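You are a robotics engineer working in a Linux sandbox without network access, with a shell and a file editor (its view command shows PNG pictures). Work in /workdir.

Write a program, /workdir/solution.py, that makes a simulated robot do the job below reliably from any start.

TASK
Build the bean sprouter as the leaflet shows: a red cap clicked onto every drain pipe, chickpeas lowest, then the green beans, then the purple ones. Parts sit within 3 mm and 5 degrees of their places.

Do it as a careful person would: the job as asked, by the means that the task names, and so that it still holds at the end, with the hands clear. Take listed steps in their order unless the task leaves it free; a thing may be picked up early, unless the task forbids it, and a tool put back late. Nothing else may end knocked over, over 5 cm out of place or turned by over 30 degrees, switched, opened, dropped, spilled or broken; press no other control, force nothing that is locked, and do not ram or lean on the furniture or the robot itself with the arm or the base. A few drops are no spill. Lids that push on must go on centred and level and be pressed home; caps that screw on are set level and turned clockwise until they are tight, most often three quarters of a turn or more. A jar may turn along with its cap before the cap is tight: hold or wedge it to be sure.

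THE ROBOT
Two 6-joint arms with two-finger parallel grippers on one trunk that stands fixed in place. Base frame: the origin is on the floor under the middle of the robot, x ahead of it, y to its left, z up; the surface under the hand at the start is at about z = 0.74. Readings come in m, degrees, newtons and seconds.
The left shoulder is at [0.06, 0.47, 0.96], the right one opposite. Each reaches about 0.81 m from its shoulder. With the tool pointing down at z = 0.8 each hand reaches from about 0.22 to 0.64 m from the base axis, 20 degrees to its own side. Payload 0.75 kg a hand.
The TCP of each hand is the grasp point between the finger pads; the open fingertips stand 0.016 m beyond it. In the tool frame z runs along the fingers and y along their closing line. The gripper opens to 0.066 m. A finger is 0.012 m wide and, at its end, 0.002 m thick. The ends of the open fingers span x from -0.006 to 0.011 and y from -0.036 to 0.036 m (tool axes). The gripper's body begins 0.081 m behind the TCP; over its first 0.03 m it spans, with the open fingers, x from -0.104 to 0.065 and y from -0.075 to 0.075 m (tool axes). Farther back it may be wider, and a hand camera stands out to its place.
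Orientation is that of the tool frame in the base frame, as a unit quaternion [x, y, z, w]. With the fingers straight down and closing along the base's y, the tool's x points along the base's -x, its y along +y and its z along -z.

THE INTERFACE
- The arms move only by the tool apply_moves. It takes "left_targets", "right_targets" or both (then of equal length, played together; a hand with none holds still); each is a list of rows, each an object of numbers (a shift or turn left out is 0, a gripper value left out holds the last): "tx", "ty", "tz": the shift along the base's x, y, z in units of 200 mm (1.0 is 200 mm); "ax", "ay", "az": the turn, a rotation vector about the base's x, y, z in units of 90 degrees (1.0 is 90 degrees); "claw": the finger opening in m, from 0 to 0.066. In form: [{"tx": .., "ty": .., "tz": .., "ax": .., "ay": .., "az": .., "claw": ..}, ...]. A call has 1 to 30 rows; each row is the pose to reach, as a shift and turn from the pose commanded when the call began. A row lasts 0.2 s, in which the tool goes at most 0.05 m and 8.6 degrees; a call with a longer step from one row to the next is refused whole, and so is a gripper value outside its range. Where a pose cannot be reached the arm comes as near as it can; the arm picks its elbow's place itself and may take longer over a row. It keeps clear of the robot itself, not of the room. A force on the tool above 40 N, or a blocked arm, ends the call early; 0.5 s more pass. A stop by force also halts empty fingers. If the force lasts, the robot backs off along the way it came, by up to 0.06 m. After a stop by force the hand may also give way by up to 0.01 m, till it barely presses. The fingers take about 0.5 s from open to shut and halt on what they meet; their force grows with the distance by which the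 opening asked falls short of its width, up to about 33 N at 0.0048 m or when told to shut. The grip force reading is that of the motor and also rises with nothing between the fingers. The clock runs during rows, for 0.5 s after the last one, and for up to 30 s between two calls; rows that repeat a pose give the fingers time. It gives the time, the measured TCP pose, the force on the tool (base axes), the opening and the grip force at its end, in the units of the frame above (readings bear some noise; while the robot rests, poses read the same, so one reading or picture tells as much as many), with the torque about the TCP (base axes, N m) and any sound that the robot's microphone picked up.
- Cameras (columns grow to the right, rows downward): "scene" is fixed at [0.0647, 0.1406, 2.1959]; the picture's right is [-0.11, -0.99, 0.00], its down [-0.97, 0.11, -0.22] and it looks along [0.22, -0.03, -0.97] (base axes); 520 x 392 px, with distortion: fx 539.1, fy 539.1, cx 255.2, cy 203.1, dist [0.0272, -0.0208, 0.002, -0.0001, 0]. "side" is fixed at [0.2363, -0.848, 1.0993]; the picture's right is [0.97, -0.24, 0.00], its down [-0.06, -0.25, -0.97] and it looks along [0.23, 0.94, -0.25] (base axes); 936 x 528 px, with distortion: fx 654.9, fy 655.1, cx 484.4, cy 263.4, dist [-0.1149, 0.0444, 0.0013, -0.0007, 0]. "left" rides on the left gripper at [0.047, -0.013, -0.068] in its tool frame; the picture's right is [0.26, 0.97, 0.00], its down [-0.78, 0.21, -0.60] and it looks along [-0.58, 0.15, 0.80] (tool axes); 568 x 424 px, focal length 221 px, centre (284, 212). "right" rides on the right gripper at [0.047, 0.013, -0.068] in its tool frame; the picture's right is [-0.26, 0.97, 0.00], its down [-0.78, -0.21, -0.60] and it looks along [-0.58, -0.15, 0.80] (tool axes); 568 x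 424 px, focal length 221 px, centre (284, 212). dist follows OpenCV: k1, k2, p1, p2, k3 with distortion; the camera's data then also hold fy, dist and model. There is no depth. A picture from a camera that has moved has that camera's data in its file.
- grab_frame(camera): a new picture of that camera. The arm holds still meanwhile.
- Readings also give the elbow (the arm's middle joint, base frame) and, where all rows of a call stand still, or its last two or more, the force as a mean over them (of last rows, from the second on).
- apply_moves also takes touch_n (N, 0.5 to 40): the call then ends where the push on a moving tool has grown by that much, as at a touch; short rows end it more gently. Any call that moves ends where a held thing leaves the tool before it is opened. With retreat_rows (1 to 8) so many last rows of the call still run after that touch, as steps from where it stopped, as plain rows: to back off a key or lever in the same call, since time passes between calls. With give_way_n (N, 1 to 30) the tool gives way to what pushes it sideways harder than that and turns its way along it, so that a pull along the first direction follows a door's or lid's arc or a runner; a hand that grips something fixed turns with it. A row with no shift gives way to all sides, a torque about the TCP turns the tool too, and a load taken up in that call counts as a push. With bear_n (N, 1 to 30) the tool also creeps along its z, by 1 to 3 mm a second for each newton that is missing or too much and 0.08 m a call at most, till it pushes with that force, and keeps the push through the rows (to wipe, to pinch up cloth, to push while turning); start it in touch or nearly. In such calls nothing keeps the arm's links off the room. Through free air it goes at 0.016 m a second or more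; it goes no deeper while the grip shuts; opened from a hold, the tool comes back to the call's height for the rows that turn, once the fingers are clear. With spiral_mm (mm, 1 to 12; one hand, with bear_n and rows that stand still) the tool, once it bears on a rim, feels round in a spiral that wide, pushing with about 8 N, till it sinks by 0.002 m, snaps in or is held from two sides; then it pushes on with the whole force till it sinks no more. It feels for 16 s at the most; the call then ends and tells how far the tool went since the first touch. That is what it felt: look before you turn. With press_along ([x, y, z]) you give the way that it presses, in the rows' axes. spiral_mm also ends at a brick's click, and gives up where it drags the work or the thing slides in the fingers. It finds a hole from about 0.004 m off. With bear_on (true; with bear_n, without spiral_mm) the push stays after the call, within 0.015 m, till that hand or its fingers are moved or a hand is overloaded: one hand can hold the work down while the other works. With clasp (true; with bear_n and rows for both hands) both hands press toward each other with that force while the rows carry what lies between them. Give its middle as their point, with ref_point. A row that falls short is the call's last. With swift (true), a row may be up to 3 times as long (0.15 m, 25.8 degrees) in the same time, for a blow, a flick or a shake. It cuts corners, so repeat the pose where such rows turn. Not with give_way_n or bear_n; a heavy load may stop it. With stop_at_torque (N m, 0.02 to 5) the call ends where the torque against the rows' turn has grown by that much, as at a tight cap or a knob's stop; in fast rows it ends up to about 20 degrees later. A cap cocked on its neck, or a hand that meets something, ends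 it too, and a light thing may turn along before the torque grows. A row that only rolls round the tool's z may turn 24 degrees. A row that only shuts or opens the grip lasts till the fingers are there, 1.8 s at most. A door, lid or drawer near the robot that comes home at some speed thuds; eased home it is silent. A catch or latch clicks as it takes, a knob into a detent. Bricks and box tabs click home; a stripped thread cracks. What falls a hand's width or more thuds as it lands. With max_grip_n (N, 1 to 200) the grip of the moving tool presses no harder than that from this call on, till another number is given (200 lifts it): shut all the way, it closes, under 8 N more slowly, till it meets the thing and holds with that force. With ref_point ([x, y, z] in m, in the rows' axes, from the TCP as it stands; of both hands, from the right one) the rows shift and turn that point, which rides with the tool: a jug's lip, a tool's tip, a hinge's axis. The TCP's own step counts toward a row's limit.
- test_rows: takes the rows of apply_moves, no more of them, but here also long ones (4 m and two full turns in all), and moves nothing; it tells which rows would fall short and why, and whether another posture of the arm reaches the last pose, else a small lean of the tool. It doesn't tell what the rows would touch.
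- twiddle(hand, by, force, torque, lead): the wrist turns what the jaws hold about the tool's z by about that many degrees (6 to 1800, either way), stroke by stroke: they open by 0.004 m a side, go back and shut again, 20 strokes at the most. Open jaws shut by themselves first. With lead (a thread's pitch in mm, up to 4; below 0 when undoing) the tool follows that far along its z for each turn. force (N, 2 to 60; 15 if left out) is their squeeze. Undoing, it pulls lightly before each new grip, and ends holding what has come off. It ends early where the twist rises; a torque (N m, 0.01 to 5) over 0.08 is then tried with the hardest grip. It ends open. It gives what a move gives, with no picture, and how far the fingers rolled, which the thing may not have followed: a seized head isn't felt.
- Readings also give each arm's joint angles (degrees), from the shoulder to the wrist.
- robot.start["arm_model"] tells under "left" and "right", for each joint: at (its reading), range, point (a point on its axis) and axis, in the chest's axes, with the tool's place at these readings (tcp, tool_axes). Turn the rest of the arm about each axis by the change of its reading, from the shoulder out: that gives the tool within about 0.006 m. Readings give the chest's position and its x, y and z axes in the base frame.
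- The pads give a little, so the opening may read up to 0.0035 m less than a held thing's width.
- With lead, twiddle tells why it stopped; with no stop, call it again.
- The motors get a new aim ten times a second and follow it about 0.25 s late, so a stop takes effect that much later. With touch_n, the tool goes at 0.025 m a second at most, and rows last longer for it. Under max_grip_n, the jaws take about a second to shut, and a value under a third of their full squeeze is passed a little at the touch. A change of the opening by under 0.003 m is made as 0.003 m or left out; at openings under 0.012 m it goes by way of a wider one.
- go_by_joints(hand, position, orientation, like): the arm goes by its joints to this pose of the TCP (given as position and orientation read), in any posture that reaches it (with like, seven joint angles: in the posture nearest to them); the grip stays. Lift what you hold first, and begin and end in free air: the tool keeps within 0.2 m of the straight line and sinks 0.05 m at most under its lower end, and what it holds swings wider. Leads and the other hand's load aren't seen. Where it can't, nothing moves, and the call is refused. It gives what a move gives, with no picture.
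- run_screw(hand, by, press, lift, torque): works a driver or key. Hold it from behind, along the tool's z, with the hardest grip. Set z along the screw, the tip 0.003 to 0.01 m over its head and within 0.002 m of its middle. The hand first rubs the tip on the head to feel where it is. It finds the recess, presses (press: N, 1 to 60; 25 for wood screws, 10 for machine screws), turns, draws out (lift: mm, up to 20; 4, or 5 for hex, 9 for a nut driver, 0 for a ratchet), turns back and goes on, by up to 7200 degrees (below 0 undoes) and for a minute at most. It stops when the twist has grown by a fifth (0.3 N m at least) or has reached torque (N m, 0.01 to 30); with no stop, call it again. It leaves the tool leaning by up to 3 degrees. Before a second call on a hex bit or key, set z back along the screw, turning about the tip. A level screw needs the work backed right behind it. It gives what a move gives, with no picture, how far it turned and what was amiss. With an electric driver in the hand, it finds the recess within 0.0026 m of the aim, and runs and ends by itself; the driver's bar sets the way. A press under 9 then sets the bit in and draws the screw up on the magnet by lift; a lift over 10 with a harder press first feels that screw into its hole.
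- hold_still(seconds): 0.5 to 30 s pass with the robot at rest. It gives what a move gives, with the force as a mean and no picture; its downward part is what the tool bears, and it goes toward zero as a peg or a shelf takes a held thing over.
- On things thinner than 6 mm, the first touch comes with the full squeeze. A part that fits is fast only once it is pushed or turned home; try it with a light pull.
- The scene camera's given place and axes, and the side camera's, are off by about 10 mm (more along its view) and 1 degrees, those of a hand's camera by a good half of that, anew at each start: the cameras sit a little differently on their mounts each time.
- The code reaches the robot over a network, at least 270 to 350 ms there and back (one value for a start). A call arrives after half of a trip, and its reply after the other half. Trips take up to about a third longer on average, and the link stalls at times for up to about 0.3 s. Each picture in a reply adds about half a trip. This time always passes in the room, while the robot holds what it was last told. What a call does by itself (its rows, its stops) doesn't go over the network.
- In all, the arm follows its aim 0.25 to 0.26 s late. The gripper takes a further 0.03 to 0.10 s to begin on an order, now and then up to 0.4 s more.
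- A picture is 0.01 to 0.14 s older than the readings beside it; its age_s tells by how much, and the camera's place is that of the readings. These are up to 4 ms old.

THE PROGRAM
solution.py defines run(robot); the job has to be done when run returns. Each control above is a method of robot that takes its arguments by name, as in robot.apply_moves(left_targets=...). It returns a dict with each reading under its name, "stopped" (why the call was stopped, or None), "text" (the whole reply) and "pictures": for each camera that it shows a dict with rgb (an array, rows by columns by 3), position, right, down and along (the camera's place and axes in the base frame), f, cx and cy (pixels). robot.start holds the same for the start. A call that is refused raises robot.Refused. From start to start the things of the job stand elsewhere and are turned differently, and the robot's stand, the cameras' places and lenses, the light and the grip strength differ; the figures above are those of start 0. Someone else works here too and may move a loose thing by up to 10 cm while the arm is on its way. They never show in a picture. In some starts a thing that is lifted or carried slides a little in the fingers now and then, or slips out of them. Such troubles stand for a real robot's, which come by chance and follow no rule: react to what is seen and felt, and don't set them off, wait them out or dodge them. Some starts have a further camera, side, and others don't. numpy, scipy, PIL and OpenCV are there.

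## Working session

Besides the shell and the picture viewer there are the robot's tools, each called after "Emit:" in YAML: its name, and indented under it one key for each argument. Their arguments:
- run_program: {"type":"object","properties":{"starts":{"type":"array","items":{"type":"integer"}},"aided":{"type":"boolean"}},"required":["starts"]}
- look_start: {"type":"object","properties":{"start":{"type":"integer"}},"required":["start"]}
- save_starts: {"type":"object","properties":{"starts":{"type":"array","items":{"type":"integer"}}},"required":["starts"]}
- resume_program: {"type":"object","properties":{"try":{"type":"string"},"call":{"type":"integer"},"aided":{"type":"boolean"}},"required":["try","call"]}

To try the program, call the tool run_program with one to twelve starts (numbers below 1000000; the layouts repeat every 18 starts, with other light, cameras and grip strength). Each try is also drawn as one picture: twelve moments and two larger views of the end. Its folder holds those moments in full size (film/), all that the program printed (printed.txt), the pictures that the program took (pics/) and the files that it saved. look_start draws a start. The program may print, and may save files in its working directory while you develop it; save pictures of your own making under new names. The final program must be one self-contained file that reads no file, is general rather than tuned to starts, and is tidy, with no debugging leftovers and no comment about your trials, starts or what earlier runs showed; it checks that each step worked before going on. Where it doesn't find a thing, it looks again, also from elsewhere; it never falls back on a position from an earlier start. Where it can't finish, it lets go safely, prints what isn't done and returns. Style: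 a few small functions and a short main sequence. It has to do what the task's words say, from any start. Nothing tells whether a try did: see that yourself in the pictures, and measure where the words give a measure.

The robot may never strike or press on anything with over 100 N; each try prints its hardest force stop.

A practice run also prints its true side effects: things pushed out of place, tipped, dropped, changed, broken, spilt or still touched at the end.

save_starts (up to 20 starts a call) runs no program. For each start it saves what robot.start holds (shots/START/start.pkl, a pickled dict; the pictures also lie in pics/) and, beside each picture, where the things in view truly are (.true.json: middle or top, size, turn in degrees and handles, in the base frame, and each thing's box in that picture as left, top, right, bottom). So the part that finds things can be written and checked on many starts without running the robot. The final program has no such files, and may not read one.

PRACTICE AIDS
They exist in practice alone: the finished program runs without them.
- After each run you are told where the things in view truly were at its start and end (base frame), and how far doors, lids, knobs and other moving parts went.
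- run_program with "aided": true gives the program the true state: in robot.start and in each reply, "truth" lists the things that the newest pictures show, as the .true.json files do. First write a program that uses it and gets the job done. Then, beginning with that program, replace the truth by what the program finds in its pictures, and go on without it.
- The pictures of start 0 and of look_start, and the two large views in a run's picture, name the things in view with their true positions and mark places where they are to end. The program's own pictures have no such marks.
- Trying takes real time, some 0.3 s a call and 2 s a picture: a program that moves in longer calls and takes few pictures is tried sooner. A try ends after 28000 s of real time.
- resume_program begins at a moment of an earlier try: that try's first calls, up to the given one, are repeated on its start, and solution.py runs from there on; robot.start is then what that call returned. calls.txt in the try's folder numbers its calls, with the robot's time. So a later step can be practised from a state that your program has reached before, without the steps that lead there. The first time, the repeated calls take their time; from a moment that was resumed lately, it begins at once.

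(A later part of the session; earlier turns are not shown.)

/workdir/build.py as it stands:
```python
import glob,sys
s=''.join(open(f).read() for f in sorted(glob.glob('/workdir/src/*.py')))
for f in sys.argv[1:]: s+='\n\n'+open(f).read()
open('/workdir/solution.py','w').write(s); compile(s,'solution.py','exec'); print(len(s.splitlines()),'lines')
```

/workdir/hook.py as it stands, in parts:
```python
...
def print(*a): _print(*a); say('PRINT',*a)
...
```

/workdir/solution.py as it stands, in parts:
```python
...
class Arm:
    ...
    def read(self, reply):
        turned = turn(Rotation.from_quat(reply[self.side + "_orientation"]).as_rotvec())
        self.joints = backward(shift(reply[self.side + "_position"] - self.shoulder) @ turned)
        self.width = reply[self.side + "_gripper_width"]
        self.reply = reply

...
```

```bash
cd /workdir && cat src/b_view.py src/c_cap.py src/d_survey.py
```

```text
# ---------------------------------------------------------------- pictures

GOOD, FAIR = 0.45, 0.35


def camera_pose(picture):
    pose = shift(picture["position"])
    pose[:3, :3] = Rotation.from_matrix(np.c_[picture["right"], picture["down"], picture["along"]]).as_matrix()
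    return pose


class View:
    """A picture with its camera's pose; `free` marks what the fingers do not cover."""

    def __init__(self, picture, pose, joints=None):
        rgb = picture["rgb"]
        self.pose, self.joints = pose, joints
        self.focal = np.array([picture["f"], picture.get("fy", picture["f"])])
        self.centre = np.array([picture["cx"], picture["cy"]])
        if "dist" in picture:
            lens = np.r_[np.c_[np.diag(self.focal), self.centre], [Z]]
            rgb = cv2.undistort(rgb, lens, np.array(picture["dist"], float))
        self.rgb = rgb.astype(np.float32)
        smooth = cv2.GaussianBlur(self.rgb, (0, 0), 1.0)
        bright = smooth.max(2)
        dark = (bright < 0.33 * np.percentile(bright, 95)) & (np.ptp(smooth, axis=2) < 0.4 * bright + 8)
        dark = ndimage.binary_opening(np.pad(dark, 3, mode="edge"), iterations=2)[3:-3, 3:-3]
        labels, _ = ndimage.label(dark)
        fingers = dark & np.isin(labels, labels[-1])
        self.free = ~ndimage.binary_dilation(fingers, iterations=3, border_value=1)

    @property
    def eye(self):
        return origin(self.pose)

    def pixels(self, local):
        return local[..., :2] / np.maximum(local[..., 2:], 1e-3) * self.focal + self.centre

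    def project(self, points):
        return self.pixels((points - self.eye) @ self.pose[:3, :3])

    def on_level(self, pixel, z):
        """Where the ray through a pixel meets the level z."""
        ray = self.pose[:3, :3] @ np.r_[(pixel - self.centre) / self.focal, 1]
        return self.eye + ray * (z - self.eye[2]) / ray[2]

    def balanced(self):
        """Takes the colour cast off the picture, going by its pale patches."""
        bright = self.rgb.max(2)
        pale = (np.ptp(self.rgb, axis=2) < 0.25 * bright) & (bright > 120) & (bright < 250)
        white = np.median(self.rgb[pale], 0) if pale.any() else np.ones(3)
        self.rgb = self.rgb * np.float32(white[1] / white)
        return self

    def sees(self, pixels):
        return sample(self.free.astype(np.float32), pixels) > 0.99


def sample(image, pixels):
    pixels = np.clip(pixels, -9, 9999).astype(np.float32)
    return cv2.remap(image, pixels[..., 0], pixels[..., 1], cv2.INTER_LINEAR)


def edge_strips(view, pixels, normals, offsets, blur):
    """How sharply the colour changes across each circle, at offsets along its normals."""
    count = len(pixels[0])
    across = pixels[..., None, :] + offsets[:, None] * normals[..., None, :]
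    across = across.reshape(-1, len(offsets), 2)
    seen = view.sees(across).reshape(-1, count, len(offsets))
    colour = sample(cv2.GaussianBlur(view.rgb, (0, 0), blur), across).reshape(seen.shape + (3,))
    slope = np.gradient(colour, offsets, axis=2) * seen[..., None]
    slope = ndimage.uniform_filter1d(slope, 5, axis=1, mode="wrap")
    return (norm(slope) * seen).reshape(-1, len(offsets)), seen.reshape(-1, len(offsets))


class RoundFit:
    """A part's circles in a picture, under a change (three shifts, two turns) of its guessed place."""

    def __init__(self, view, guess, spread, held):
        self.view, self.guess, self.held = view, guess, held
        self.change, self.sigma = np.zeros(5), np.repeat(spread, (2, 1, 2))
        self.axes, self.rng = swing(Z, guess.axis)[:3, :3], np.random.default_rng(0)

    def posed(self, more=0):
        change, guess = self.change + more, self.guess
        axis = turn(self.axes[:, :2] @ change[3:])[:3, :3] @ guess.axis
        pivot = guess.shape.circles[0][1] * MM
        return replace(guess, foot=guess.foot + self.axes @ change[:3] + (guess.axis - axis) * pivot, axis=axis)

    def linearised(self):
        """The circles' pixels, their normals, how a change moves them along those, and which of them show."""
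        view, part = self.view, self.posed()
        points, along = part.outline(180)
        pixels = view.project(points)
        normals = unit(view.project(points + 1e-4 * along) - pixels)[..., ::-1] * [1, -1]
        moves = [view.project(self.posed(1e-5 * step).outline(180)[0]) - pixels for step in np.eye(5)]
        slopes = np.stack([(move * normals).sum(-1).ravel() * 1e5 for move in moves], 1)
        shown = ~part.hides(points, view.eye) & view.sees(pixels)
        if self.held is not None:
            shown &= ~self.held.hides(points, view.eye)
        return pixels, normals, slopes, shown.ravel()

    def best_try(self, strips, offsets, slopes, search):
        """Of random changes, ever closer around the best ones, that which puts the circles on the most edges."""
        tries = self.rng.normal(size=(4000, 5)) * search
        for shrink in 0.4 * 0.7 ** np.arange(6):
            columns = np.interp(tries @ slopes.T, offsets, np.arange(len(offsets))).round().astype(int)
            score = strips[np.arange(len(strips)), columns].mean(1)
            best = tries[np.argsort(0.002 * (((self.change + tries) / self.sigma) ** 2).sum(1) - score)[:30]]
            tries = np.r_[best, np.repeat(best, 25, 0) + self.rng.normal(size=(750, 5)) * search * shrink]
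        return best[0]

    def search(self):
        """Brings the circles within a few pixels of their edges; tells whether enough of them shows."""
        search, reach = self.sigma, np.inf
        while reach >= 3:
            pixels, normals, slopes, shown = self.linearised()
            if shown.sum() < 40:
                return False
            reach = max(np.median(norm(slopes[shown] * search)), 1.0)
            blur, offsets = max(reach / 8, 0.7), np.linspace(-3 * reach - 5, 3 * reach + 5, 121)
            strips, seen = edge_strips(self.view, pixels, normals, offsets, blur)
            strips = strips * blur / (strips * blur + self.guess.shape.contrast)
            strips = strips - ndimage.gaussian_filter1d(strips, (4 * blur + 2) / (offsets[1] - offsets[0]), axis=1)
            self.change += self.best_try((strips * seen)[shown][::3], offsets, slopes[shown][::3], search)
            search = np.minimum(search, 0.3 * reach / np.sqrt((slopes[shown] ** 2).mean(0)))
        return True

    def polish(self):
        """Draws the circles onto the nearest edges; gives the share of them that lies on one."""
        offsets = np.linspace(-2, 2, 17)
        for _ in range(3):
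            pixels, normals, slopes, shown = self.linearised()
            strips, _ = edge_strips(self.view, pixels, normals, offsets, 0.6)
            peak, strength = offsets[strips.argmax(1)], strips.max(1)
            weight = shown * (abs(peak) < 2) * strength / (strength + self.guess.shape.contrast)
            pull = weight / (1 + (peak / 0.8) ** 2) / 10
            system = (slopes.T * pull) @ slopes + np.diag(self.sigma ** -2)
            self.change += np.linalg.solve(system, slopes.T @ (pull * peak) - self.change / self.sigma ** 2)
        return (weight * (abs(peak) <= 1)).sum() / max(shown.sum(), 150)


def fit_round(view, guess, spread, held=None):
    """Fits a part's circles to the picture; spread is the guess's doubt (across, along, lean)."""
    fit = RoundFit(view, guess, spread, held)
    if not fit.search():
        return replace(guess, quality=0.0)
    quality = fit.polish()
    return replace(fit.posed(), quality=quality)


def top_view(view, grid, level):
    """The picture laid flat on a level, and where it shows anything."""
    pixels = view.project(grid + level * Z)
    return sample(view.rgb, pixels), view.sees(pixels)


def flat_grid(low, high, step):
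    xs, ys = np.meshgrid(np.arange(low[0], high[0], step), np.arange(low[1], high[1], step), indexing="ij")
    return np.stack([xs, ys, 0 * xs], -1)


def ring_means(field, grid, radius, width, order):
    """For each place of the grid, how far the complex directions on a ring around it point outward.
    With order 2, the field's angles are doubled, so that inward counts alike."""
    step = norm(grid[0, 1] - grid[0, 0])
    offsets = np.arange(-int(0.07 / step), int(0.07 / step) + 1) * step
    around = offsets[:, None] + 1j * offsets
    kernel = np.exp(-((abs(around) - radius) / (width * step)) ** 2 - 1j * order * np.angle(-around))
    return fftconvolve(field, kernel, "same").real / abs(kernel).sum()


def ring_scores(view, shape, grid, level, blur=1.3):
    """For each place of the grid, how well the shape's circles fit the edges around it."""
    scores = []
    for r, z in shape.circles:
        image, seen = top_view(view, grid, level + z * MM)
        dx, dy = np.gradient(cv2.GaussianBlur(image, (0, 0), blur), axis=(0, 1))
        edges = ((dx + 1j * dy) ** 2).sum(-1) * ndimage.binary_erosion(seen, iterations=2)
        scores.append(ring_means(edges / (abs(edges) + (shape.contrast / 2 / blur) ** 2), grid, r * MM, blur, 2))
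    return np.mean(scores, 0)


def tinge_scores(view, grid, level):
    """For each place of the grid, how plainly a clear bowl there gives a cooler tinge to what lies behind it."""
    warmth = np.log(top_view(view, grid, level + 25 * MM)[0] + 5) @ np.float32([1.2, -1, 0])
    dx, dy = np.gradient(cv2.GaussianBlur(warmth, (0, 0), 2))
    return np.clip(2 * ring_means((dx + 1j * dy) / (np.hypot(dx, dy) + 0.002), grid, 54 * MM, 1.6, 1), 0.25, 1)


def tint_scores(view, grid, level, radius, tint):
    """For each place of the grid, how near the colour around it is to a tint."""
    size = 2 * int(0.75 * radius / norm(grid[0, 1] - grid[0, 0])) + 1
    logs = np.log(top_view(view, grid, level)[0] + 5)
    return np.exp(-(norm(cv2.blur(logs[..., ::2] - logs[..., 1:2], (size, size)) - tint) / 0.28) ** 2)


def part_scores(view, shape, grid, level):
    """For each place of the grid, how well edges, colours and grain suit the shape standing there."""
    scores = ring_scores(view, shape, grid, level).clip(0)
    for r, z, tint in shape.tints:
        scores *= tint_scores(view, grid, level + z * MM, r * MM, tint)
    if shape.rough:
        corners = cv2.cornerMinEigenVal(np.log(top_view(view, grid, level + 10 * MM)[0][..., 1] + 5), 3)
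        scores *= cv2.blur(np.minimum(np.sqrt(abs(corners)) / 0.02, 1), (27, 27))
    return scores


def peaks(scores, count, apart):
    """The places of the highest scores that lie apart."""
    rows, columns = np.nonzero(scores == ndimage.maximum_filter(scores, apart))
    best = np.argsort(-scores[rows, columns])[:count]
    return rows[best], columns[best]


def find_round(view, guess, within, lean):
    """Looks for a round part that stands within some distance of the guess."""
    grid = flat_grid(guess.foot - within - 0.07, guess.foot + within + 0.07, 2 * MM)
    scores = part_scores(view, guess.shape, grid, guess.foot[2])
    scores[norm((grid - guess.foot)[..., :2]) > within] = -1
    fits = [fit_round(view, replace(guess, foot=spot + guess.foot * Z), (5 * MM, 8 * MM, lean))
            for spot in grid[peaks(scores, 3, 7)]]
    return max(fits, key=lambda fit: fit.quality)


# ---------------------------------------------------------------- caps in a picture

def redness(rgb):
    return rgb @ np.float32([1, -2.2, 1.2])


def red_spots(view, level):
    """The pixels at the middle of the compact red patches that are about as large as a cap."""
    smooth = cv2.GaussianBlur(view.rgb, (0, 0), 0.7)
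    red = redness(smooth)
    labels, _ = ndimage.label((red > 0.2 * smooth[..., 0]) & (red > 20))
    spots = []
    for label, box in enumerate(ndimage.find_objects(labels), 1):
        patch = ndimage.binary_fill_holes(labels[box] == label)
        pixels = np.argwhere(patch)[:, ::-1] + [box[1].start, box[0].start]
        pixel = pixels.mean(0)
        size = (view.on_level(pixel, level) - view.eye) @ view.pose[:3, 2] / MM / view.focal[0]
        r, g, b = np.median(smooth[box][patch], 0)
        compact = np.mean(norm(pixels - pixel) ** 2) < 0.3 * len(pixels)
        if size > 0 and 150 < len(pixels) * size ** 2 < 1100 and compact and g - b > -0.12 * (r - g):
            spots.append(pixel)
    return spots


def cap_edge(view, middle):
    """Points on the outline of the cap around a place."""
    size = view.focal[0] * MM / ((middle - view.eye) @ view.pose[:3, 2])
    steps = np.arange(3 * size, 22 * size, 0.25)
    rays = view.project(middle) + ring(90)[:, None, :2, 0] * steps[:, None]
    red = sample(redness(cv2.GaussianBlur(view.rgb, (0, 0), 0.6)), rays)
    fall = -ndimage.gaussian_filter1d(red, 2, axis=1, order=1)
    inside = np.cumsum(red < 0.2 * np.median(red[:, :8]), axis=1) < 8
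    later = np.maximum.accumulate((red * inside)[:, ::-1], axis=1)[:, ::-1]
    edge = rays[np.arange(90), (fall * inside * (later <= red + 5)).argmax(1)]
    return edge[(edge > 1).all(1) & (edge < np.array(view.rgb.shape[1::-1]) - 2).all(1)]


def beyond_hull(points, edge):
    """How far the edge points lie outside the points' convex hull."""
    points = points.reshape(-1, 2)
    hull = points[cv2.convexHull(points.astype(np.float32), returnPoints=False)[:, 0]]
    normals = unit(np.roll(hull, -1, 0) - hull)[:, ::-1] * [1, -1]
    return ((edge[:, None] - hull) * normals).sum(-1).max(1)


def fit_cap(view, edge, guess, spread):
    """Fits a cap's outline to edge points; spread is the guess's doubt (3 shifts, 2 turns in its frame).
    Seen from an end, the glossy wall mirrors the table, so the end's own outline counts as well."""
    facing = unit(view.eye - guess.middle) @ guess.axis
    outlines = [slice(3)] + [slice(1, 3) if facing > 0 else slice(1)] * int(abs(facing) > np.cos(30 * DEG))

    def posed(change):
        axis = (guess.frame @ turn(np.r_[change[3:], 0]))[:3, 2]
        return replace(guess, foot=guess.middle + change[:3] - axis * norm(guess.top - guess.middle), axis=axis)

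    def misfit(values):
        circles = view.project(posed(values[:5] * spread).outline(32)[0])
        offs = np.array([beyond_hull(circles[some], edge) for some in outlines]) + 0.3 + 0.2 * values[5]
        off = offs[abs(offs).argmin(0), np.arange(len(edge))]
        return np.r_[1.5 * off / (1 + (off / 0.7) ** 2) ** 0.375, values]

    fit = least_squares(misfit, np.zeros(6), max_nfev=25)
    cap = posed(fit.x[:5] * spread)
    return replace(cap, quality=float(np.mean(abs(fit.fun[:-6]) < 0.8)) - 0.01 * (fit.x ** 2).sum()), fit.cost


def hole_misfit(view, cap):
    """How badly the darkness of the end that faces the camera agrees with its being the mouth."""
    facing = unit(view.eye - cap.middle) @ cap.axis
    end = cap.top if facing > 0 else cap.foot
    red = cv2.GaussianBlur(view.rgb[..., 0], (0, 0), 1.0)
    around = view.project(end + (cap.frame @ ring(12))[:, :3, 0] * 5.7 * MM)
    dark = 1 - sample(red, view.project(end)[None, None]).item() / np.median(sample(red, around[None]))
    return np.clip(abs(facing) * 4 - 1, 0, 1) * np.clip((dark - 0.25) * np.sign(facing) * 8, -1, 1)


def resting_caps(view, pixel, edge, level):
    """The ways in which a cap seen at a pixel may rest on a level, each with its misfit."""
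    axes = [Z, -Z] + list(ring(8)[:, :3, 0])
    for axis in axes:
        middle = view.on_level(pixel, level + (12 if axis[2] else 9) * MM)
        spread = np.r_[8 * MM, 8 * MM, 0.5 * MM, 0.3 * DEG if axis[2] else 40 * DEG, 0.3 * DEG]
        cap, misfit = fit_cap(view, edge, Part("cap", middle - axis * 12 * MM, axis), spread)
        yield misfit + 12 * hole_misfit(view, cap), cap


def find_cap(view, guess, within, levels):
    """The cap nearest to a guess, or None. It rests on one of the levels.
    In doubt, it is on the guess's level and has not swapped its ends."""
    near = guess.middle
    spots = [view.on_level(pixel, near[2]) for pixel in red_spots(view, near[2])]
    for spot in sorted(spots, key=lambda spot: norm(spot - near)):
        edge = cap_edge(view, spot)
        if norm(spot - near) < within and len(edge) > 45:
            ways = [(misfit + 5 * (abs(level + 10 * MM - near[2]) > 6 * MM) + 3 * (cap.axis @ guess.axis < -0.7), cap)
                    for level in levels for misfit, cap in resting_caps(view, edge.mean(0), edge, level)]
            cap = min(ways, key=lambda way: way[0])[1]
            if cap.quality > GOOD:
                return cap
    return None


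# ---------------------------------------------------------------- the table as a whole

AREA = flat_grid((0.18, -0.68), (0.78, 0.68), 2.5 * MM)
BOARD_HALF = np.array([0.1675, 0.145])


def find_boards(view):
    """The poses of the two rectangles of a board's size that cover the most wood."""
    turns = spin(Z, np.arange(-30, 30.1, 1.5) * DEG)
    grids = [carry(shift(0.48 * X) @ pose, flat_grid((-0.4, -0.7), (0.4, 0.7), 2.5 * MM)) for pose in turns]
    wood = np.array([(tint_scores(view, grid, BOARD, 0, WOOD) - 0.6).clip(-0.1, 0.1) for grid in grids])
    wood = ndimage.uniform_filter(wood, np.r_[1, np.round(BOARD_HALF / (1.25 * MM)).astype(int) | 1])
    for _ in range(2):
        way, row, column = np.unravel_index(wood.argmax(), wood.shape)
        yield shift(grids[way][row, column]) @ turns[way]
        wood -= [norm(grid - grids[way][row, column]) < 0.25 for grid in grids]


def spot_parts(view, bench, kinds):
    """The parts of the given kinds that a picture of the whole table shows beside the stack."""
    parts, free = [], bench.likely(AREA) * ~bench.behind_stack(view, AREA)
    for kind, shape in list(SHAPES.items())[:-1]:
        scores = free * part_scores(view, shape, AREA, BOARD) if kind in kinds else 0
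        scores *= np.where(bench.over_boards(AREA) < 0, 0.6, 1) if kind == "base" else 1
        scores *= tinge_scores(view, AREA, BOARD) if shape.clear else 1
        for _ in range(kinds.count(kind)):
            for other in parts:
                scores *= norm((AREA - other.foot)[..., :2]) > (shape.radius + other.shape.radius - 8) * MM
            spot = AREA[np.unravel_index(scores.argmax(), scores.shape)]
            if scores.max() > 0.05:
                parts.append(Part(kind, spot + bench.level(spot) * Z, Z, scores.max()))
    for pixel in red_spots(view, BOARD + 9 * MM) if "cap" in kinds else ():
        spot = view.on_level(pixel, BOARD + 9 * MM)
        if bench.likely(spot) > 0.3 and not bench.behind_stack(view, spot, 0):
            parts.append(Part("cap", spot + (bench.level(spot) - spot[2]) * Z, Z, bench.likely(spot)))
    return parts
```

```bash
cd /workdir && export OMP_NUM_THREADS=1 OPENBLAS_NUM_THREADS=1 && python3 build.py && cp solution.py solution_037.py && rm -rf src_037 && cp -r src src_037 && python3 -c "
import ast,builtins,re
s=open('solution.py').read(); t=ast.parse(s); g={}; exec(compile(s,'solution.py','exec'),g)
names={n.id for n in ast.walk(t) if isinstance(n,ast.Name) and isinstance(n.ctx,ast.Load)}
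stored={n.id for n in ast.walk(t) if isinstance(n,ast.Name) and isinstance(n.ctx,ast.Store)}|{a.arg for n in ast.walk(t) if isinstance(n,ast.arguments) for a in n.args+n.kwonlyargs+[x for x in (n.vararg,n.kwarg) if x]}|{n.name for n in ast.walk(t) if isinstance(n,(ast.FunctionDef,ast.ExceptHandler)) and n.name}
print('undefined',names-stored-set(g)-set(dir(builtins)))
print('unused',[k for k in g if k not in names and k not in('run','__builtins__','__doc__')])
print('longest',max(map(len,s.splitlines())))
"; grep -n -i -e 'open(' -e pickle -e truth -e 'np.load' -e imread -e 'dev only' -e trial solution.py; grep -n 'print(' solution.py; diff solution.py solution_035.py | grep -c '^[<>]'
```

```text
1688 lines
undefined set()
unused []
longest 119
1608:        print(f"Trouble with the {kind}: {trouble}.")
1669:            print(f"Trouble with the calibration: {trouble}.")
1685:        print(f"Stopped, as {trouble}. Not done: {', '.join(STEPS[len(bench.stack):])}.")
53
```

Emit:
run_program:
  starts: [260,261,262,263,264,265,266,267,268,269,270,271]

```text
start 260: the program ran to its end; ended at 1587 s after 598 calls; force stops 0; side effects: none; picture: runs/037_start260/film.png
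truly, at the start (base frame, m): sprouter base middle [0.485, 0.063, 0.762], turned 78.0 degrees; sprouter tier middle [0.607, 0.382, 0.774], turned -90.0 degrees; chickpea sieve middle [0.607, -0.108, 0.766], turned -90.0 degrees; sprouter tier middle [0.607, 0.238, 0.774], turned -90.0 degrees; mung bean sieve middle [0.658, -0.295, 0.766], turned -47.0 degrees; sprouter tier middle [0.439, 0.446, 0.774], turned -144.0 degrees; adzuki bean sieve middle [0.462, -0.108, 0.766], turned -90.0 degrees; water tank middle [0.456, 0.278, 0.774], turned 104.0 degrees; sprouter lid middle [0.476, -0.255, 0.77], turned -137.0 degrees; siphon cap middle [0.581, 0.471, 0.749], turned -2.0 degrees; siphon cap middle [0.362, 0.23, 0.764], turned -90.0 degrees; siphon cap middle [0.349, -0.128, 0.761], turned -124.0 degrees; siphon cap middle [0.342, -0.277, 0.761], turned 118.0 degrees; light bamboo board middle [0.507, 0.31, 0.75], turned -90.0 degrees; dark bamboo board middle [0.507, -0.18, 0.75], turned -90.0 degrees
truly, at the end (base frame, m): sprouter base middle [0.379, 0.042, 0.762], turned 76.0 degrees; sprouter tier middle [0.38, 0.041, 0.839], turned -139.0 degrees; chickpea sieve middle [0.38, 0.042, 0.797], turned -79.0 degrees; sprouter tier middle [0.379, 0.042, 0.801], turned -123.0 degrees; mung bean sieve middle [0.38, 0.041, 0.835], turned -12.0 degrees; sprouter tier middle [0.38, 0.041, 0.877], turned -145.0 degrees; adzuki bean sieve middle [0.38, 0.041, 0.873], turned -72.0 degrees; water tank middle [0.38, 0.042, 0.915], turned 61.0 degrees; sprouter lid middle [0.381, 0.042, 0.949], turned -173.0 degrees; siphon cap middle [0.38, 0.042, 0.909], turned 90.0 degrees; siphon cap middle [0.38, 0.041, 0.833], turned -46.0 degrees; siphon cap middle [0.379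, 0.042, 0.795], turned -66.0 degrees; siphon cap middle [0.38, 0.041, 0.871], turned 70.0 degrees

start 261: the program ran to its end; ended at 1432 s after 554 calls; force stops 0; side effects: none; picture: runs/037_start261/film.png
truly, at the start (base frame, m): sprouter base middle [0.544, -0.023, 0.762], turned 93.0 degrees; sprouter tier middle [0.531, 0.281, 0.774], turned -90.0 degrees; chickpea sieve middle [0.548, -0.25, 0.766], turned 128.0 degrees; sprouter tier middle [0.531, 0.137, 0.774], turned -90.0 degrees; mung bean sieve middle [0.549, -0.406, 0.766], turned 178.0 degrees; sprouter tier middle [0.372, 0.339, 0.774], turned 19.0 degrees; adzuki bean sieve middle [0.403, -0.221, 0.766], turned -85.0 degrees; water tank middle [0.386, 0.137, 0.774], turned -90.0 degrees; sprouter lid middle [0.415, -0.365, 0.77], turned -85.0 degrees; siphon cap middle [0.296, 0.23, 0.761], turned -105.0 degrees; siphon cap middle [0.45, 0.229, 0.761], turned 83.0 degrees; siphon cap middle [0.3, -0.29, 0.761], turned -38.0 degrees; siphon cap middle [0.291, -0.196, 0.761], turned -137.0 degrees; dark bamboo board middle [0.453, -0.289, 0.75], turned -85.0 degrees; light bamboo board middle [0.431, 0.209, 0.75], turned -90.0 degrees
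truly, at the end (base frame, m): sprouter base middle [0.316, -0.011, 0.762], turned 90.0 degrees; sprouter tier middle [0.317, -0.013, 0.839], turned -130.0 degrees; chickpea sieve middle [0.315, -0.013, 0.797], turned 165.0 degrees; sprouter tier middle [0.316, -0.012, 0.801], turned -112.0 degrees; mung bean sieve middle [0.317, -0.012, 0.835], turned -140.0 degrees; sprouter tier middle [0.317, -0.013, 0.877], turned 7.0 degrees; adzuki bean sieve middle [0.317, -0.014, 0.873], turned -85.0 degrees; water tank middle [0.317, -0.012, 0.915], turned -67.0 degrees; sprouter lid middle [0.317, -0.012, 0.949], turned 41.0 degrees; siphon cap middle [0.317, -0.013, 0.833], turned 5.0 degrees; siphon cap middle [0.317, -0.013, 0.871], turned 27.0 degrees; siphon cap middle [0.317, -0.012, 0.909], turned -112.0 degrees; siphon cap middle [0.316, -0.012, 0.795], turned -19.0 degrees

start 262: the program ran to its end; ended at 1812 s after 676 calls; force stops 0; side effects: none; picture: runs/037_start262/film.png
truly, at the start (base frame, m): sprouter base middle [0.612, -0.085, 0.762], turned 67.0 degrees; sprouter tier middle [0.644, 0.263, 0.774], turned -107.0 degrees; chickpea sieve middle [0.593, -0.256, 0.766], turned -84.0 degrees; sprouter tier middle [0.607, 0.088, 0.774], turned -90.0 degrees; mung bean sieve middle [0.635, -0.437, 0.766], turned -18.0 degrees; sprouter tier middle [0.474, 0.3, 0.774], turned 26.0 degrees; adzuki bean sieve middle [0.459, -0.277, 0.766], turned -73.0 degrees; water tank middle [0.466, 0.122, 0.774], turned -94.0 degrees; sprouter lid middle [0.49, -0.455, 0.77], turned 92.0 degrees; siphon cap middle [0.344, 0.33, 0.749], turned 86.0 degrees; siphon cap middle [0.372, 0.062, 0.761], turned 130.0 degrees; siphon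 cap middle [0.32, -0.292, 0.752], turned 170.0 degrees; siphon cap middle [0.362, -0.41, 0.764], turned -90.0 degrees; dark bamboo board middle [0.507, -0.33, 0.75], turned -90.0 degrees; light bamboo board middle [0.507, 0.16, 0.75], turned -90.0 degrees; red lead middle [0.656, -0.61, 0.743]
truly, at the end (base frame, m): sprouter base middle [0.393, -0.058, 0.762], turned 59.0 degrees; sprouter tier middle [0.391, -0.06, 0.877], turned -151.0 degrees; chickpea sieve middle [0.393, -0.06, 0.797], turned -49.0 degrees; sprouter tier middle [0.393, -0.06, 0.801], turned -140.0 degrees; mung bean sieve middle [0.391, -0.061, 0.835], turned 44.0 degrees; sprouter tier middle [0.392, -0.06, 0.839], turned 55.0 degrees; adzuki bean sieve middle [0.392, -0.059, 0.873], turned -58.0 degrees; water tank middle [0.392, -0.06, 0.915], turned -130.0 degrees; sprouter lid middle [0.392, -0.06, 0.949], turned 104.0 degrees; siphon cap middle [0.392, -0.06, 0.909], turned -14.0 degrees; siphon cap middle [0.393, -0.06, 0.795], turned 157.0 degrees; siphon cap middle [0.392, -0.06, 0.833], turned -12.0 degrees; siphon cap middle [0.391, -0.06, 0.871], turned -47.0 degrees

start 263: the program ran to its end; ended at 1556 s after 597 calls; force stops 0; side effects: none; picture: runs/037_start263/film.png
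truly, at the start (base frame, m): sprouter base middle [0.489, 0.065, 0.762], turned -92.0 degrees; sprouter tier middle [0.557, 0.382, 0.774], turned -90.0 degrees; chickpea sieve middle [0.558, -0.075, 0.766], turned -17.0 degrees; sprouter tier middle [0.547, 0.217, 0.774], turned 93.0 degrees; mung bean sieve middle [0.581, -0.273, 0.766], turned 139.0 degrees; sprouter tier middle [0.412, 0.382, 0.774], turned -90.0 degrees; adzuki bean sieve middle [0.412, -0.108, 0.766], turned -90.0 degrees; water tank middle [0.412, 0.238, 0.774], turned -90.0 degrees; sprouter lid middle [0.412, -0.252, 0.77], turned -90.0 degrees; siphon cap middle [0.568, 0.471, 0.749], turned 165.0 degrees; siphon cap middle [0.304, 0.305, 0.761], turned -177.0 degrees; siphon cap middle [0.312, -0.1, 0.764], turned -90.0 degrees; siphon cap middle [0.345, -0.343, 0.749], turned 169.0 degrees; dark bamboo board middle [0.457, -0.18, 0.75], turned -90.0 degrees; light bamboo board middle [0.457, 0.31, 0.75], turned -90.0 degrees
truly, at the end (base frame, m): sprouter base middle [0.333, 0.04, 0.762], turned -95.0 degrees; sprouter tier middle [0.333, 0.039, 0.877], turned -166.0 degrees; chickpea sieve middle [0.332, 0.041, 0.797], turned 2.0 degrees; sprouter tier middle [0.333, 0.04, 0.801], turned 65.0 degrees; mung bean sieve middle [0.334, 0.039, 0.835], turned -173.0 degrees; sprouter tier middle [0.333, 0.039, 0.839], turned -99.0 degrees; adzuki bean sieve middle [0.333, 0.04, 0.873], turned -105.0 degrees; water tank middle [0.332, 0.039, 0.915], turned -93.0 degrees; sprouter lid middle [0.331, 0.04, 0.949], turned -128.0 degrees; siphon cap middle [0.332, 0.039, 0.909], turned -160.0 degrees; siphon cap middle [0.333, 0.039, 0.833], turned 15.0 degrees; siphon cap middle [0.333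, 0.04, 0.795], turned -101.0 degrees; siphon cap middle [0.333, 0.039, 0.871], turned 2.0 degrees
Trouble with the green sieve: the green sieve is not in the hand.

start 264: the program ran to its end; ended at 1545 s after 580 calls; force stops 0; side effects: none; picture: runs/037_start264/film.png
truly, at the start (base frame, m): sprouter base middle [0.497, -0.045, 0.762], turned 101.0 degrees; sprouter tier middle [0.582, 0.349, 0.774], turned 6.0 degrees; chickpea sieve middle [0.533, -0.26, 0.766], turned 178.0 degrees; sprouter tier middle [0.557, 0.138, 0.774], turned -90.0 degrees; mung bean sieve middle [0.609, -0.392, 0.766], turned -157.0 degrees; sprouter tier middle [0.412, 0.282, 0.774], turned -90.0 degrees; adzuki bean sieve middle [0.368, -0.216, 0.766], turned 88.0 degrees; water tank middle [0.412, 0.138, 0.774], turned -90.0 degrees; sprouter lid middle [0.402, -0.39, 0.77], turned 166.0 degrees; siphon cap middle [0.374, 0.371, 0.749], turned -41.0 degrees; siphon cap middle [0.294, 0.228, 0.761], turned 64.0 degrees; siphon cap middle [0.263, -0.251, 0.752], turned 175.0 degrees; siphon cap middle [0.303, -0.447, 0.749], turned -4.0 degrees; light bamboo board middle [0.457, 0.21, 0.75], turned -90.0 degrees; dark bamboo board middle [0.457, -0.28, 0.75], turned -90.0 degrees
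truly, at the end (base frame, m): sprouter base middle [0.333, -0.012, 0.762], turned 94.0 degrees; sprouter tier middle [0.331, -0.014, 0.877], turned -36.0 degrees; chickpea sieve middle [0.331, -0.013, 0.797], turned -144.0 degrees; sprouter tier middle [0.332, -0.014, 0.839], turned -115.0 degrees; mung bean sieve middle [0.331, -0.013, 0.835], turned -109.0 degrees; sprouter tier middle [0.332, -0.013, 0.801], turned -73.0 degrees; adzuki bean sieve middle [0.33, -0.013, 0.873], turned 99.0 degrees; water tank middle [0.331, -0.013, 0.915], turned -72.0 degrees; sprouter lid middle [0.331, -0.012, 0.949], turned -35.0 degrees; siphon cap middle [0.332, -0.014, 0.833], turned 114.0 degrees; siphon cap middle [0.331, -0.013, 0.909], turned 93.0 degrees; siphon cap middle [0.332, -0.013, 0.795], turned 112.0 degrees; siphon cap middle [0.331, -0.014, 0.871], turned -50.0 degrees

start 265: the program ran to its end; ended at 2173 s after 827 calls; force stops 0; side effects: none; picture: runs/037_start265/film.png
truly, at the start (base frame, m): sprouter base middle [0.544, 0.066, 0.762], turned -86.0 degrees; sprouter tier middle [0.556, 0.477, 0.77], turned -13.0 degrees; chickpea sieve middle [0.557, -0.113, 0.766], turned -90.0 degrees; sprouter tier middle [0.557, 0.238, 0.774], turned -90.0 degrees; mung bean sieve middle [0.615, -0.269, 0.766], turned 139.0 degrees; sprouter tier middle [0.361, 0.451, 0.774], turned 88.0 degrees; adzuki bean sieve middle [0.387, -0.086, 0.766], turned 24.0 degrees; water tank middle [0.412, 0.238, 0.774], turned -90.0 degrees; sprouter lid middle [0.412, -0.257, 0.77], turned -90.0 degrees; siphon cap middle [0.316, 0.356, 0.761], turned -38.0 degrees; siphon cap middle [0.521, 0.352, 0.761], turned -97.0 degrees; siphon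 cap middle [0.295, -0.102, 0.761], turned 153.0 degrees; siphon cap middle [0.297, -0.25, 0.761], turned 81.0 degrees; dark bamboo board middle [0.457, -0.185, 0.75], turned -90.0 degrees; light bamboo board middle [0.457, 0.31, 0.75], turned -90.0 degrees
truly, at the end (base frame, m): sprouter base middle [0.336, 0.039, 0.762], turned -96.0 degrees; sprouter tier middle [0.336, 0.038, 0.839], turned -81.0 degrees; chickpea sieve middle [0.336, 0.039, 0.797], turned -57.0 degrees; sprouter tier middle [0.336, 0.038, 0.801], turned -24.0 degrees; mung bean sieve middle [0.337, 0.038, 0.835], turned 173.0 degrees; sprouter tier middle [0.336, 0.038, 0.877], turned -16.0 degrees; adzuki bean sieve middle [0.336, 0.04, 0.873], turned 38.0 degrees; water tank middle [0.337, 0.038, 0.915], turned -105.0 degrees; sprouter lid middle [0.336, 0.039, 0.949], turned 4.0 degrees; siphon cap middle [0.336, 0.038, 0.795], turned -18.0 degrees; siphon cap middle [0.336, 0.038, 0.833], turned 6.0 degrees; siphon cap middle [0.336, 0.038, 0.871], turned 64.0 degrees; siphon cap middle [0.337, 0.038, 0.909], turned -116.0 degrees
Trouble with the tier: the tier does not sit in its place.

start 266: the program ran to its end; ended at 1643 s after 632 calls; force stops 0; side effects: none; picture: runs/037_start266/film.png
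truly, at the start (base frame, m): sprouter base middle [0.536, -0.029, 0.762], turned 165.0 degrees; sprouter tier middle [0.557, 0.282, 0.774], turned -90.0 degrees; chickpea sieve middle [0.548, -0.205, 0.766], turned -88.0 degrees; sprouter tier middle [0.557, 0.138, 0.774], turned -90.0 degrees; mung bean sieve middle [0.587, -0.401, 0.766], turned 24.0 degrees; sprouter tier middle [0.412, 0.282, 0.774], turned -90.0 degrees; adzuki bean sieve middle [0.403, -0.211, 0.766], turned -88.0 degrees; water tank middle [0.412, 0.138, 0.774], turned -90.0 degrees; sprouter lid middle [0.408, -0.376, 0.77], turned -7.0 degrees; siphon cap middle [0.524, 0.374, 0.749], turned -87.0 degrees; siphon cap middle [0.311, 0.112, 0.761], turned 180.0 degrees; siphon cap middle [0.262, -0.351, 0.749], turned 179.0 degrees; siphon cap middle [0.267, -0.264, 0.752], turned 156.0 degrees; dark bamboo board middle [0.451, -0.281, 0.75], turned -88.0 degrees; light bamboo board middle [0.457, 0.21, 0.75], turned -90.0 degrees; sprouter leaflet middle [0.757, -0.012, 0.873], turned -95.0 degrees
truly, at the end (base frame, m): sprouter base middle [0.33, -0.004, 0.762], turned 165.0 degrees; sprouter tier middle [0.331, -0.004, 0.877], turned -145.0 degrees; chickpea sieve middle [0.33, -0.004, 0.797], turned -53.0 degrees; sprouter tier middle [0.33, -0.004, 0.801], turned -111.0 degrees; mung bean sieve middle [0.33, -0.004, 0.835], turned 62.0 degrees; sprouter tier middle [0.33, -0.004, 0.839], turned -87.0 degrees; adzuki bean sieve middle [0.332, -0.004, 0.873], turned -76.0 degrees; water tank middle [0.33, -0.004, 0.915], turned -96.0 degrees; sprouter lid middle [0.331, -0.003, 0.949], turned -96.0 degrees; siphon cap middle [0.33, -0.004, 0.909], turned 121.0 degrees; siphon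 cap middle [0.33, -0.004, 0.795], turned -41.0 degrees; siphon cap middle [0.33, -0.004, 0.833], turned 37.0 degrees; siphon cap middle [0.331, -0.004, 0.871], turned 132.0 degrees
Trouble with the tier: the left arm was stopped: stopped in row 6 (left hand): the held thing left the tool; the commanded pose is now the measured one.

start 267: the program ran to its end; ended at 1459 s after 557 calls; force stops 0; side effects: none; picture: runs/037_start267/film.png
truly, at the start (base frame, m): sprouter base middle [0.559, 0.048, 0.762], turned 2.0 degrees; sprouter tier middle [0.594, 0.447, 0.774], turned 72.0 degrees; chickpea sieve middle [0.537, -0.108, 0.766], turned 94.0 degrees; sprouter tier middle [0.549, 0.236, 0.774], turned -86.0 degrees; mung bean sieve middle [0.557, -0.252, 0.766], turned -90.0 degrees; sprouter tier middle [0.395, 0.37, 0.774], turned -86.0 degrees; adzuki bean sieve middle [0.412, -0.108, 0.766], turned -90.0 degrees; water tank middle [0.404, 0.227, 0.774], turned -86.0 degrees; sprouter lid middle [0.412, -0.252, 0.77], turned -90.0 degrees; siphon cap middle [0.341, 0.467, 0.752], turned 94.0 degrees; siphon cap middle [0.282, 0.267, 0.761], turned 127.0 degrees; siphon cap middle [0.316, -0.121, 0.761], turned 77.0 degrees; siphon cap middle [0.439, -0.368, 0.749], turned -156.0 degrees; dark bamboo board middle [0.457, -0.18, 0.75], turned -90.0 degrees; light bamboo board middle [0.445, 0.302, 0.75], turned -86.0 degrees
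truly, at the end (base frame, m): sprouter base middle [0.329, 0.044, 0.762], turned 0.0 degrees; sprouter tier middle [0.328, 0.044, 0.877], turned 10.0 degrees; chickpea sieve middle [0.33, 0.045, 0.797], turned 102.0 degrees; sprouter tier middle [0.329, 0.043, 0.839], turned -132.0 degrees; mung bean sieve middle [0.329, 0.044, 0.835], turned -69.0 degrees; sprouter tier middle [0.33, 0.044, 0.801], turned -73.0 degrees; adzuki bean sieve middle [0.328, 0.044, 0.873], turned -99.0 degrees; water tank middle [0.329, 0.044, 0.915], turned -91.0 degrees; sprouter lid middle [0.329, 0.045, 0.949], turned -1.0 degrees; siphon cap middle [0.329, 0.043, 0.833], turned 19.0 degrees; siphon cap middle [0.328, 0.044, 0.871], turned 4.0 degrees; siphon cap middle [0.33, 0.044, 0.795], turned -95.0 degrees; siphon cap middle [0.329, 0.044, 0.909], turned 97.0 degrees

start 268: the program ran to its end; ended at 1520 s after 584 calls; force stops 0; side effects: none; picture: runs/037_start268/film.png
truly, at the start (base frame, m): sprouter base middle [0.533, 0.066, 0.762], turned -90.0 degrees; sprouter tier middle [0.578, 0.467, 0.774], turned -146.0 degrees; chickpea sieve middle [0.519, -0.139, 0.766], turned 176.0 degrees; sprouter tier middle [0.554, 0.248, 0.774], turned -85.0 degrees; mung bean sieve middle [0.571, -0.287, 0.766], turned -155.0 degrees; sprouter tier middle [0.382, 0.431, 0.774], turned 171.0 degrees; adzuki bean sieve middle [0.395, -0.099, 0.766], turned -88.0 degrees; water tank middle [0.409, 0.235, 0.774], turned -85.0 degrees; sprouter lid middle [0.399, -0.243, 0.77], turned -88.0 degrees; siphon cap middle [0.285, 0.44, 0.761], turned 66.0 degrees; siphon cap middle [0.343, 0.331, 0.761], turned 52.0 degrees; siphon cap middle [0.287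, -0.127, 0.761], turned -2.0 degrees; siphon cap middle [0.287, -0.276, 0.761], turned -27.0 degrees; light bamboo board middle [0.448, 0.311, 0.75], turned -85.0 degrees; dark bamboo board middle [0.442, -0.17, 0.75], turned -88.0 degrees
truly, at the end (base frame, m): sprouter base middle [0.323, 0.05, 0.762], turned -88.0 degrees; sprouter tier middle [0.323, 0.048, 0.877], turned 154.0 degrees; chickpea sieve middle [0.324, 0.049, 0.797], turned -158.0 degrees; sprouter tier middle [0.323, 0.049, 0.801], turned -92.0 degrees; mung bean sieve middle [0.323, 0.049, 0.835], turned -134.0 degrees; sprouter tier middle [0.323, 0.048, 0.839], turned 173.0 degrees; adzuki bean sieve middle [0.322, 0.049, 0.873], turned -98.0 degrees; water tank middle [0.322, 0.048, 0.915], turned -98.0 degrees; sprouter lid middle [0.323, 0.049, 0.949], turned -132.0 degrees; siphon cap middle [0.323, 0.048, 0.871], turned -2.0 degrees; siphon cap middle [0.323, 0.048, 0.833], turned 18.0 degrees; siphon cap middle [0.323, 0.049, 0.795], turned 63.0 degrees; siphon cap middle [0.322, 0.048, 0.909], turned -108.0 degrees

start 269: the program ran to its end; ended at 1667 s after 607 calls; force stops 0; side effects: none; picture: runs/037_start269/film.png
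truly, at the start (base frame, m): sprouter base middle [0.506, 0.071, 0.762], turned -104.0 degrees; sprouter tier middle [0.619, 0.425, 0.774], turned 154.0 degrees; chickpea sieve middle [0.55, -0.095, 0.766], turned -82.0 degrees; sprouter tier middle [0.546, 0.254, 0.774], turned -95.0 degrees; mung bean sieve middle [0.548, -0.28, 0.766], turned -140.0 degrees; sprouter tier middle [0.442, 0.416, 0.774], turned 21.0 degrees; adzuki bean sieve middle [0.415, -0.112, 0.766], turned -92.0 degrees; water tank middle [0.401, 0.265, 0.774], turned -95.0 degrees; sprouter lid middle [0.411, -0.256, 0.77], turned -92.0 degrees; siphon cap middle [0.292, 0.331, 0.761], turned -35.0 degrees; siphon cap middle [0.293, 0.233, 0.761], turned 157.0 degrees; siphon cap middle [0.262, -0.061, 0.749], turned -116.0 degrees; siphon cap middle [0.311, -0.261, 0.764], turned -92.0 degrees; light bamboo board middle [0.452, 0.334, 0.75], turned -95.0 degrees; dark bamboo board middle [0.458, -0.185, 0.75], turned -92.0 degrees
truly, at the end (base frame, m): sprouter base middle [0.33, 0.038, 0.762], turned -112.0 degrees; sprouter tier middle [0.331, 0.037, 0.877], turned 97.0 degrees; chickpea sieve middle [0.332, 0.039, 0.797], turned -39.0 degrees; sprouter tier middle [0.331, 0.038, 0.801], turned -124.0 degrees; mung bean sieve middle [0.332, 0.039, 0.835], turned -143.0 degrees; sprouter tier middle [0.331, 0.037, 0.839], turned 11.0 degrees; adzuki bean sieve middle [0.331, 0.037, 0.873], turned -75.0 degrees; water tank middle [0.332, 0.038, 0.915], turned -137.0 degrees; sprouter lid middle [0.332, 0.038, 0.949], turned 7.0 degrees; siphon cap middle [0.332, 0.038, 0.909], turned 14.0 degrees; siphon cap middle [0.331, 0.037, 0.833], turned 46.0 degrees; siphon cap middle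 [0.331, 0.038, 0.795], turned 20.0 degrees; siphon cap middle [0.331, 0.037, 0.871], turned 14.0 degrees

start 270: the program ran to its end; ended at 1593 s after 597 calls; force stops 0; side effects: none; picture: runs/037_start270/film.png
truly, at the start (base frame, m): sprouter base middle [0.481, 0.063, 0.762], turned -106.0 degrees; sprouter tier middle [0.608, 0.437, 0.774], turned -146.0 degrees; chickpea sieve middle [0.557, -0.108, 0.766], turned -90.0 degrees; sprouter tier middle [0.543, 0.249, 0.774], turned -99.0 degrees; mung bean sieve middle [0.599, -0.272, 0.766], turned -13.0 degrees; sprouter tier middle [0.422, 0.414, 0.774], turned -99.0 degrees; adzuki bean sieve middle [0.412, -0.108, 0.766], turned -90.0 degrees; water tank middle [0.399, 0.272, 0.774], turned -99.0 degrees; sprouter lid middle [0.431, -0.287, 0.77], turned -4.0 degrees; siphon cap middle [0.311, 0.32, 0.761], turned -179.0 degrees; siphon cap middle [0.299, 0.262, 0.761], turned -117.0 degrees; siphon cap middle [0.337, -0.159, 0.761], turned -139.0 degrees; siphon cap middle [0.258, -0.159, 0.749], turned 179.0 degrees; dark bamboo board middle [0.457, -0.18, 0.75], turned -90.0 degrees; light bamboo board middle [0.455, 0.336, 0.75], turned -99.0 degrees
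truly, at the end (base frame, m): sprouter base middle [0.324, 0.04, 0.762], turned -118.0 degrees; sprouter tier middle [0.324, 0.039, 0.877], turned 147.0 degrees; chickpea sieve middle [0.325, 0.04, 0.797], turned -87.0 degrees; sprouter tier middle [0.324, 0.04, 0.801], turned -138.0 degrees; mung bean sieve middle [0.323, 0.04, 0.835], turned 28.0 degrees; sprouter tier middle [0.324, 0.04, 0.839], turned -119.0 degrees; adzuki bean sieve middle [0.324, 0.039, 0.873], turned -61.0 degrees; water tank middle [0.324, 0.04, 0.915], turned -105.0 degrees; sprouter lid middle [0.324, 0.039, 0.949], turned 94.0 degrees; siphon cap middle [0.324, 0.04, 0.909], turned 178.0 degrees; siphon cap middle [0.324, 0.04, 0.795], turned 43.0 degrees; siphon cap middle [0.324, 0.04, 0.833], turned 111.0 degrees; siphon cap middle [0.324, 0.039, 0.871], turned -8.0 degrees

start 271: the program ran to its end; ended at 1665 s after 629 calls; force stops 0; side effects: none; picture: runs/037_start271/film.png
truly, at the start (base frame, m): sprouter base middle [0.511, 0.06, 0.762], turned -89.0 degrees; sprouter tier middle [0.567, 0.473, 0.771], turned -85.0 degrees; chickpea sieve middle [0.545, -0.103, 0.766], turned -89.0 degrees; sprouter tier middle [0.557, 0.238, 0.774], turned -90.0 degrees; mung bean sieve middle [0.56, -0.277, 0.766], turned -100.0 degrees; sprouter tier middle [0.412, 0.382, 0.774], turned -90.0 degrees; adzuki bean sieve middle [0.43, -0.073, 0.766], turned -81.0 degrees; water tank middle [0.409, 0.217, 0.774], turned -107.0 degrees; sprouter lid middle [0.41, -0.211, 0.77], turned -166.0 degrees; siphon cap middle [0.297, 0.374, 0.761], turned 6.0 degrees; siphon cap middle [0.293, 0.303, 0.761], turned 35.0 degrees; siphon cap middle [0.283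, -0.206, 0.761], turned -163.0 degrees; siphon cap middle [0.325, -0.352, 0.749], turned -140.0 degrees; light bamboo board middle [0.457, 0.31, 0.75], turned -90.0 degrees; dark bamboo board middle [0.446, -0.176, 0.75], turned -89.0 degrees
truly, at the end (base frame, m): sprouter base middle [0.324, 0.051, 0.762], turned -85.0 degrees; sprouter tier middle [0.323, 0.05, 0.877], turned -158.0 degrees; chickpea sieve middle [0.323, 0.05, 0.797], turned -65.0 degrees; sprouter tier middle [0.324, 0.05, 0.801], turned -122.0 degrees; mung bean sieve middle [0.323, 0.048, 0.835], turned -84.0 degrees; sprouter tier middle [0.323, 0.049, 0.839], turned 151.0 degrees; adzuki bean sieve middle [0.323, 0.049, 0.873], turned -76.0 degrees; water tank middle [0.323, 0.05, 0.915], turned -101.0 degrees; sprouter lid middle [0.323, 0.05, 0.949], turned 159.0 degrees; siphon cap middle [0.323, 0.05, 0.871], turned 25.0 degrees; siphon cap middle [0.323, 0.05, 0.909], turned 35.0 degrees; siphon cap middle [0.323, 0.049, 0.833], turned 88.0 degrees; siphon cap middle [0.324, 0.05, 0.795], turned 135.0 degrees
```

```bash
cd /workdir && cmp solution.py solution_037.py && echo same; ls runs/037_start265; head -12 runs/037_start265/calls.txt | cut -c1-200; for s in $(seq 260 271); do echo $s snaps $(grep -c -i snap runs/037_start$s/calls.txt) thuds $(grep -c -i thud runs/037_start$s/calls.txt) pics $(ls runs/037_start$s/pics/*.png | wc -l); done
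```

```text
same
calls.txt
film
film.png
pics
printed.txt
solution.py
1 2.2 s go_by_joints
2 4.2 s go_by_joints
3 4.6 s grab_frame
4 13.7 s apply_moves
5 14.0 s grab_frame
6 18.7 s apply_moves
7 19.1 s grab_frame
8 24.5 s apply_moves
9 24.9 s grab_frame
10 30.5 s apply_moves
11 34.2 s apply_moves
12 34.5 s grab_frame
260 snaps 0 thuds 0 pics 148
261 snaps 0 thuds 0 pics 144
262 snaps 0 thuds 0 pics 162
263 snaps 0 thuds 0 pics 153
264 snaps 0 thuds 0 pics 143
265 snaps 0 thuds 0 pics 199
266 snaps 0 thuds 0 pics 160
267 snaps 0 thuds 0 pics 143
268 snaps 0 thuds 0 pics 149
269 snaps 0 thuds 0 pics 148
270 snaps 0 thuds 0 pics 151
271 snaps 0 thuds 0 pics 150
```

```bash
cd /workdir && cat > t96.py <<'E'
import numpy as np
# order: base, t1, t2, t3, tank, lid, chick, green, purple, cap1..cap4 (x,y in mm)
R={260:[(379,42),(379,42),(380,41),(380,41),(380,42),(381,42),(380,42),(380,41),(380,41),(379,42),(380,41),(380,41),(380,42)],
261:[(316,-11),(316,-12),(317,-13),(317,-13),(317,-12),(317,-12),(315,-13),(317,-12),(317,-14),(316,-12),(317,-13),(317,-13),(317,-12)],
262:[(393,-58),(393,-60),(392,-60),(391,-60),(392,-60),(392,-60),(393,-60),(391,-61),(392,-59),(393,-60),(392,-60),(391,-60),(392,-60)],
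263:[(333,40),(333,40),(333,39),(333,39),(332,39),(331,40),(332,41),(334,39),(333,40),(333,40),(333,39),(333,39),(332,39)],
264:[(333,-12),(332,-13),(332,-14),(331,-14),(331,-13),(331,-12),(331,-13),(331,-13),(330,-13),(332,-13),(332,-14),(331,-14),(331,-13)],
265:[(336,39),(336,38),(336,38),(336,38),(337,38),(336,39),(336,39),(337,38),(336,40),(336,38),(336,38),(336,38),(337,38)],
266:[(330,-4),(330,-4),(330,-4),(331,-4),(330,-4),(331,-3),(330,-4),(330,-4),(332,-4),(330,-4),(330,-4),(331,-4),(330,-4)],
267:[(329,44),(330,44),(329,43),(328,44),(329,44),(329,45),(330,45),(329,44),(328,44),(330,44),(329,43),(328,44),(329,44)],
268:[(323,50),(323,49),(323,48),(323,48),(322,48),(323,49),(324,49),(323,49),(322,49),(323,49),(323,48),(323,48),(322,48)],
269:[(330,38),(331,38),(331,37),(331,37),(332,38),(332,38),(332,39),(332,39),(331,37),(331,38),(331,37),(331,37),(332,38)],
270:[(324,40),(324,40),(324,40),(324,39),(324,40),(324,39),(325,40),(323,40),(324,39),(324,40),(324,40),(324,39),(324,40)],
271:[(324,51),(324,50),(323,49),(323,50),(323,50),(323,50),(323,50),(323,48),(323,49),(324,50),(323,49),(323,50),(323,50)]}
N='base t1 t2 t3 tank lid chick green purple c1 c2 c3 c4'.split(); par=[0,0,1,2,3,4,1,2,3,1,2,3,4]
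for s,P in R.items():
    P=np.array(P); a=np.hypot(*(P-P[0]).T); b=np.hypot(*(P-P[par]).T)
    print(s,'vs base %.1f %s'%(a.max(),N[a.argmax()]),' vs the part it sits in %.1f %s'%(b.max(),N[b.argmax()]))
E
python3 t96.py
```

```text
260 vs base 2.0 lid  vs the part it sits in 1.4 t2
261 vs base 3.2 purple  vs the part it sits in 1.4 t2
262 vs base 3.6 green  vs the part it sits in 2.0 t1
263 vs base 2.0 lid  vs the part it sits in 1.4 lid
264 vs base 3.2 purple  vs the part it sits in 1.4 t1
265 vs base 1.4 tank  vs the part it sits in 2.0 purple
266 vs base 2.0 purple  vs the part it sits in 1.4 lid
267 vs base 1.4 chick  vs the part it sits in 1.4 t2
268 vs base 2.2 tank  vs the part it sits in 1.4 lid
269 vs base 2.2 chick  vs the part it sits in 2.2 green
270 vs base 1.0 t3  vs the part it sits in 1.0 t3
271 vs base 3.2 green  vs the part it sits in 1.4 t2
```

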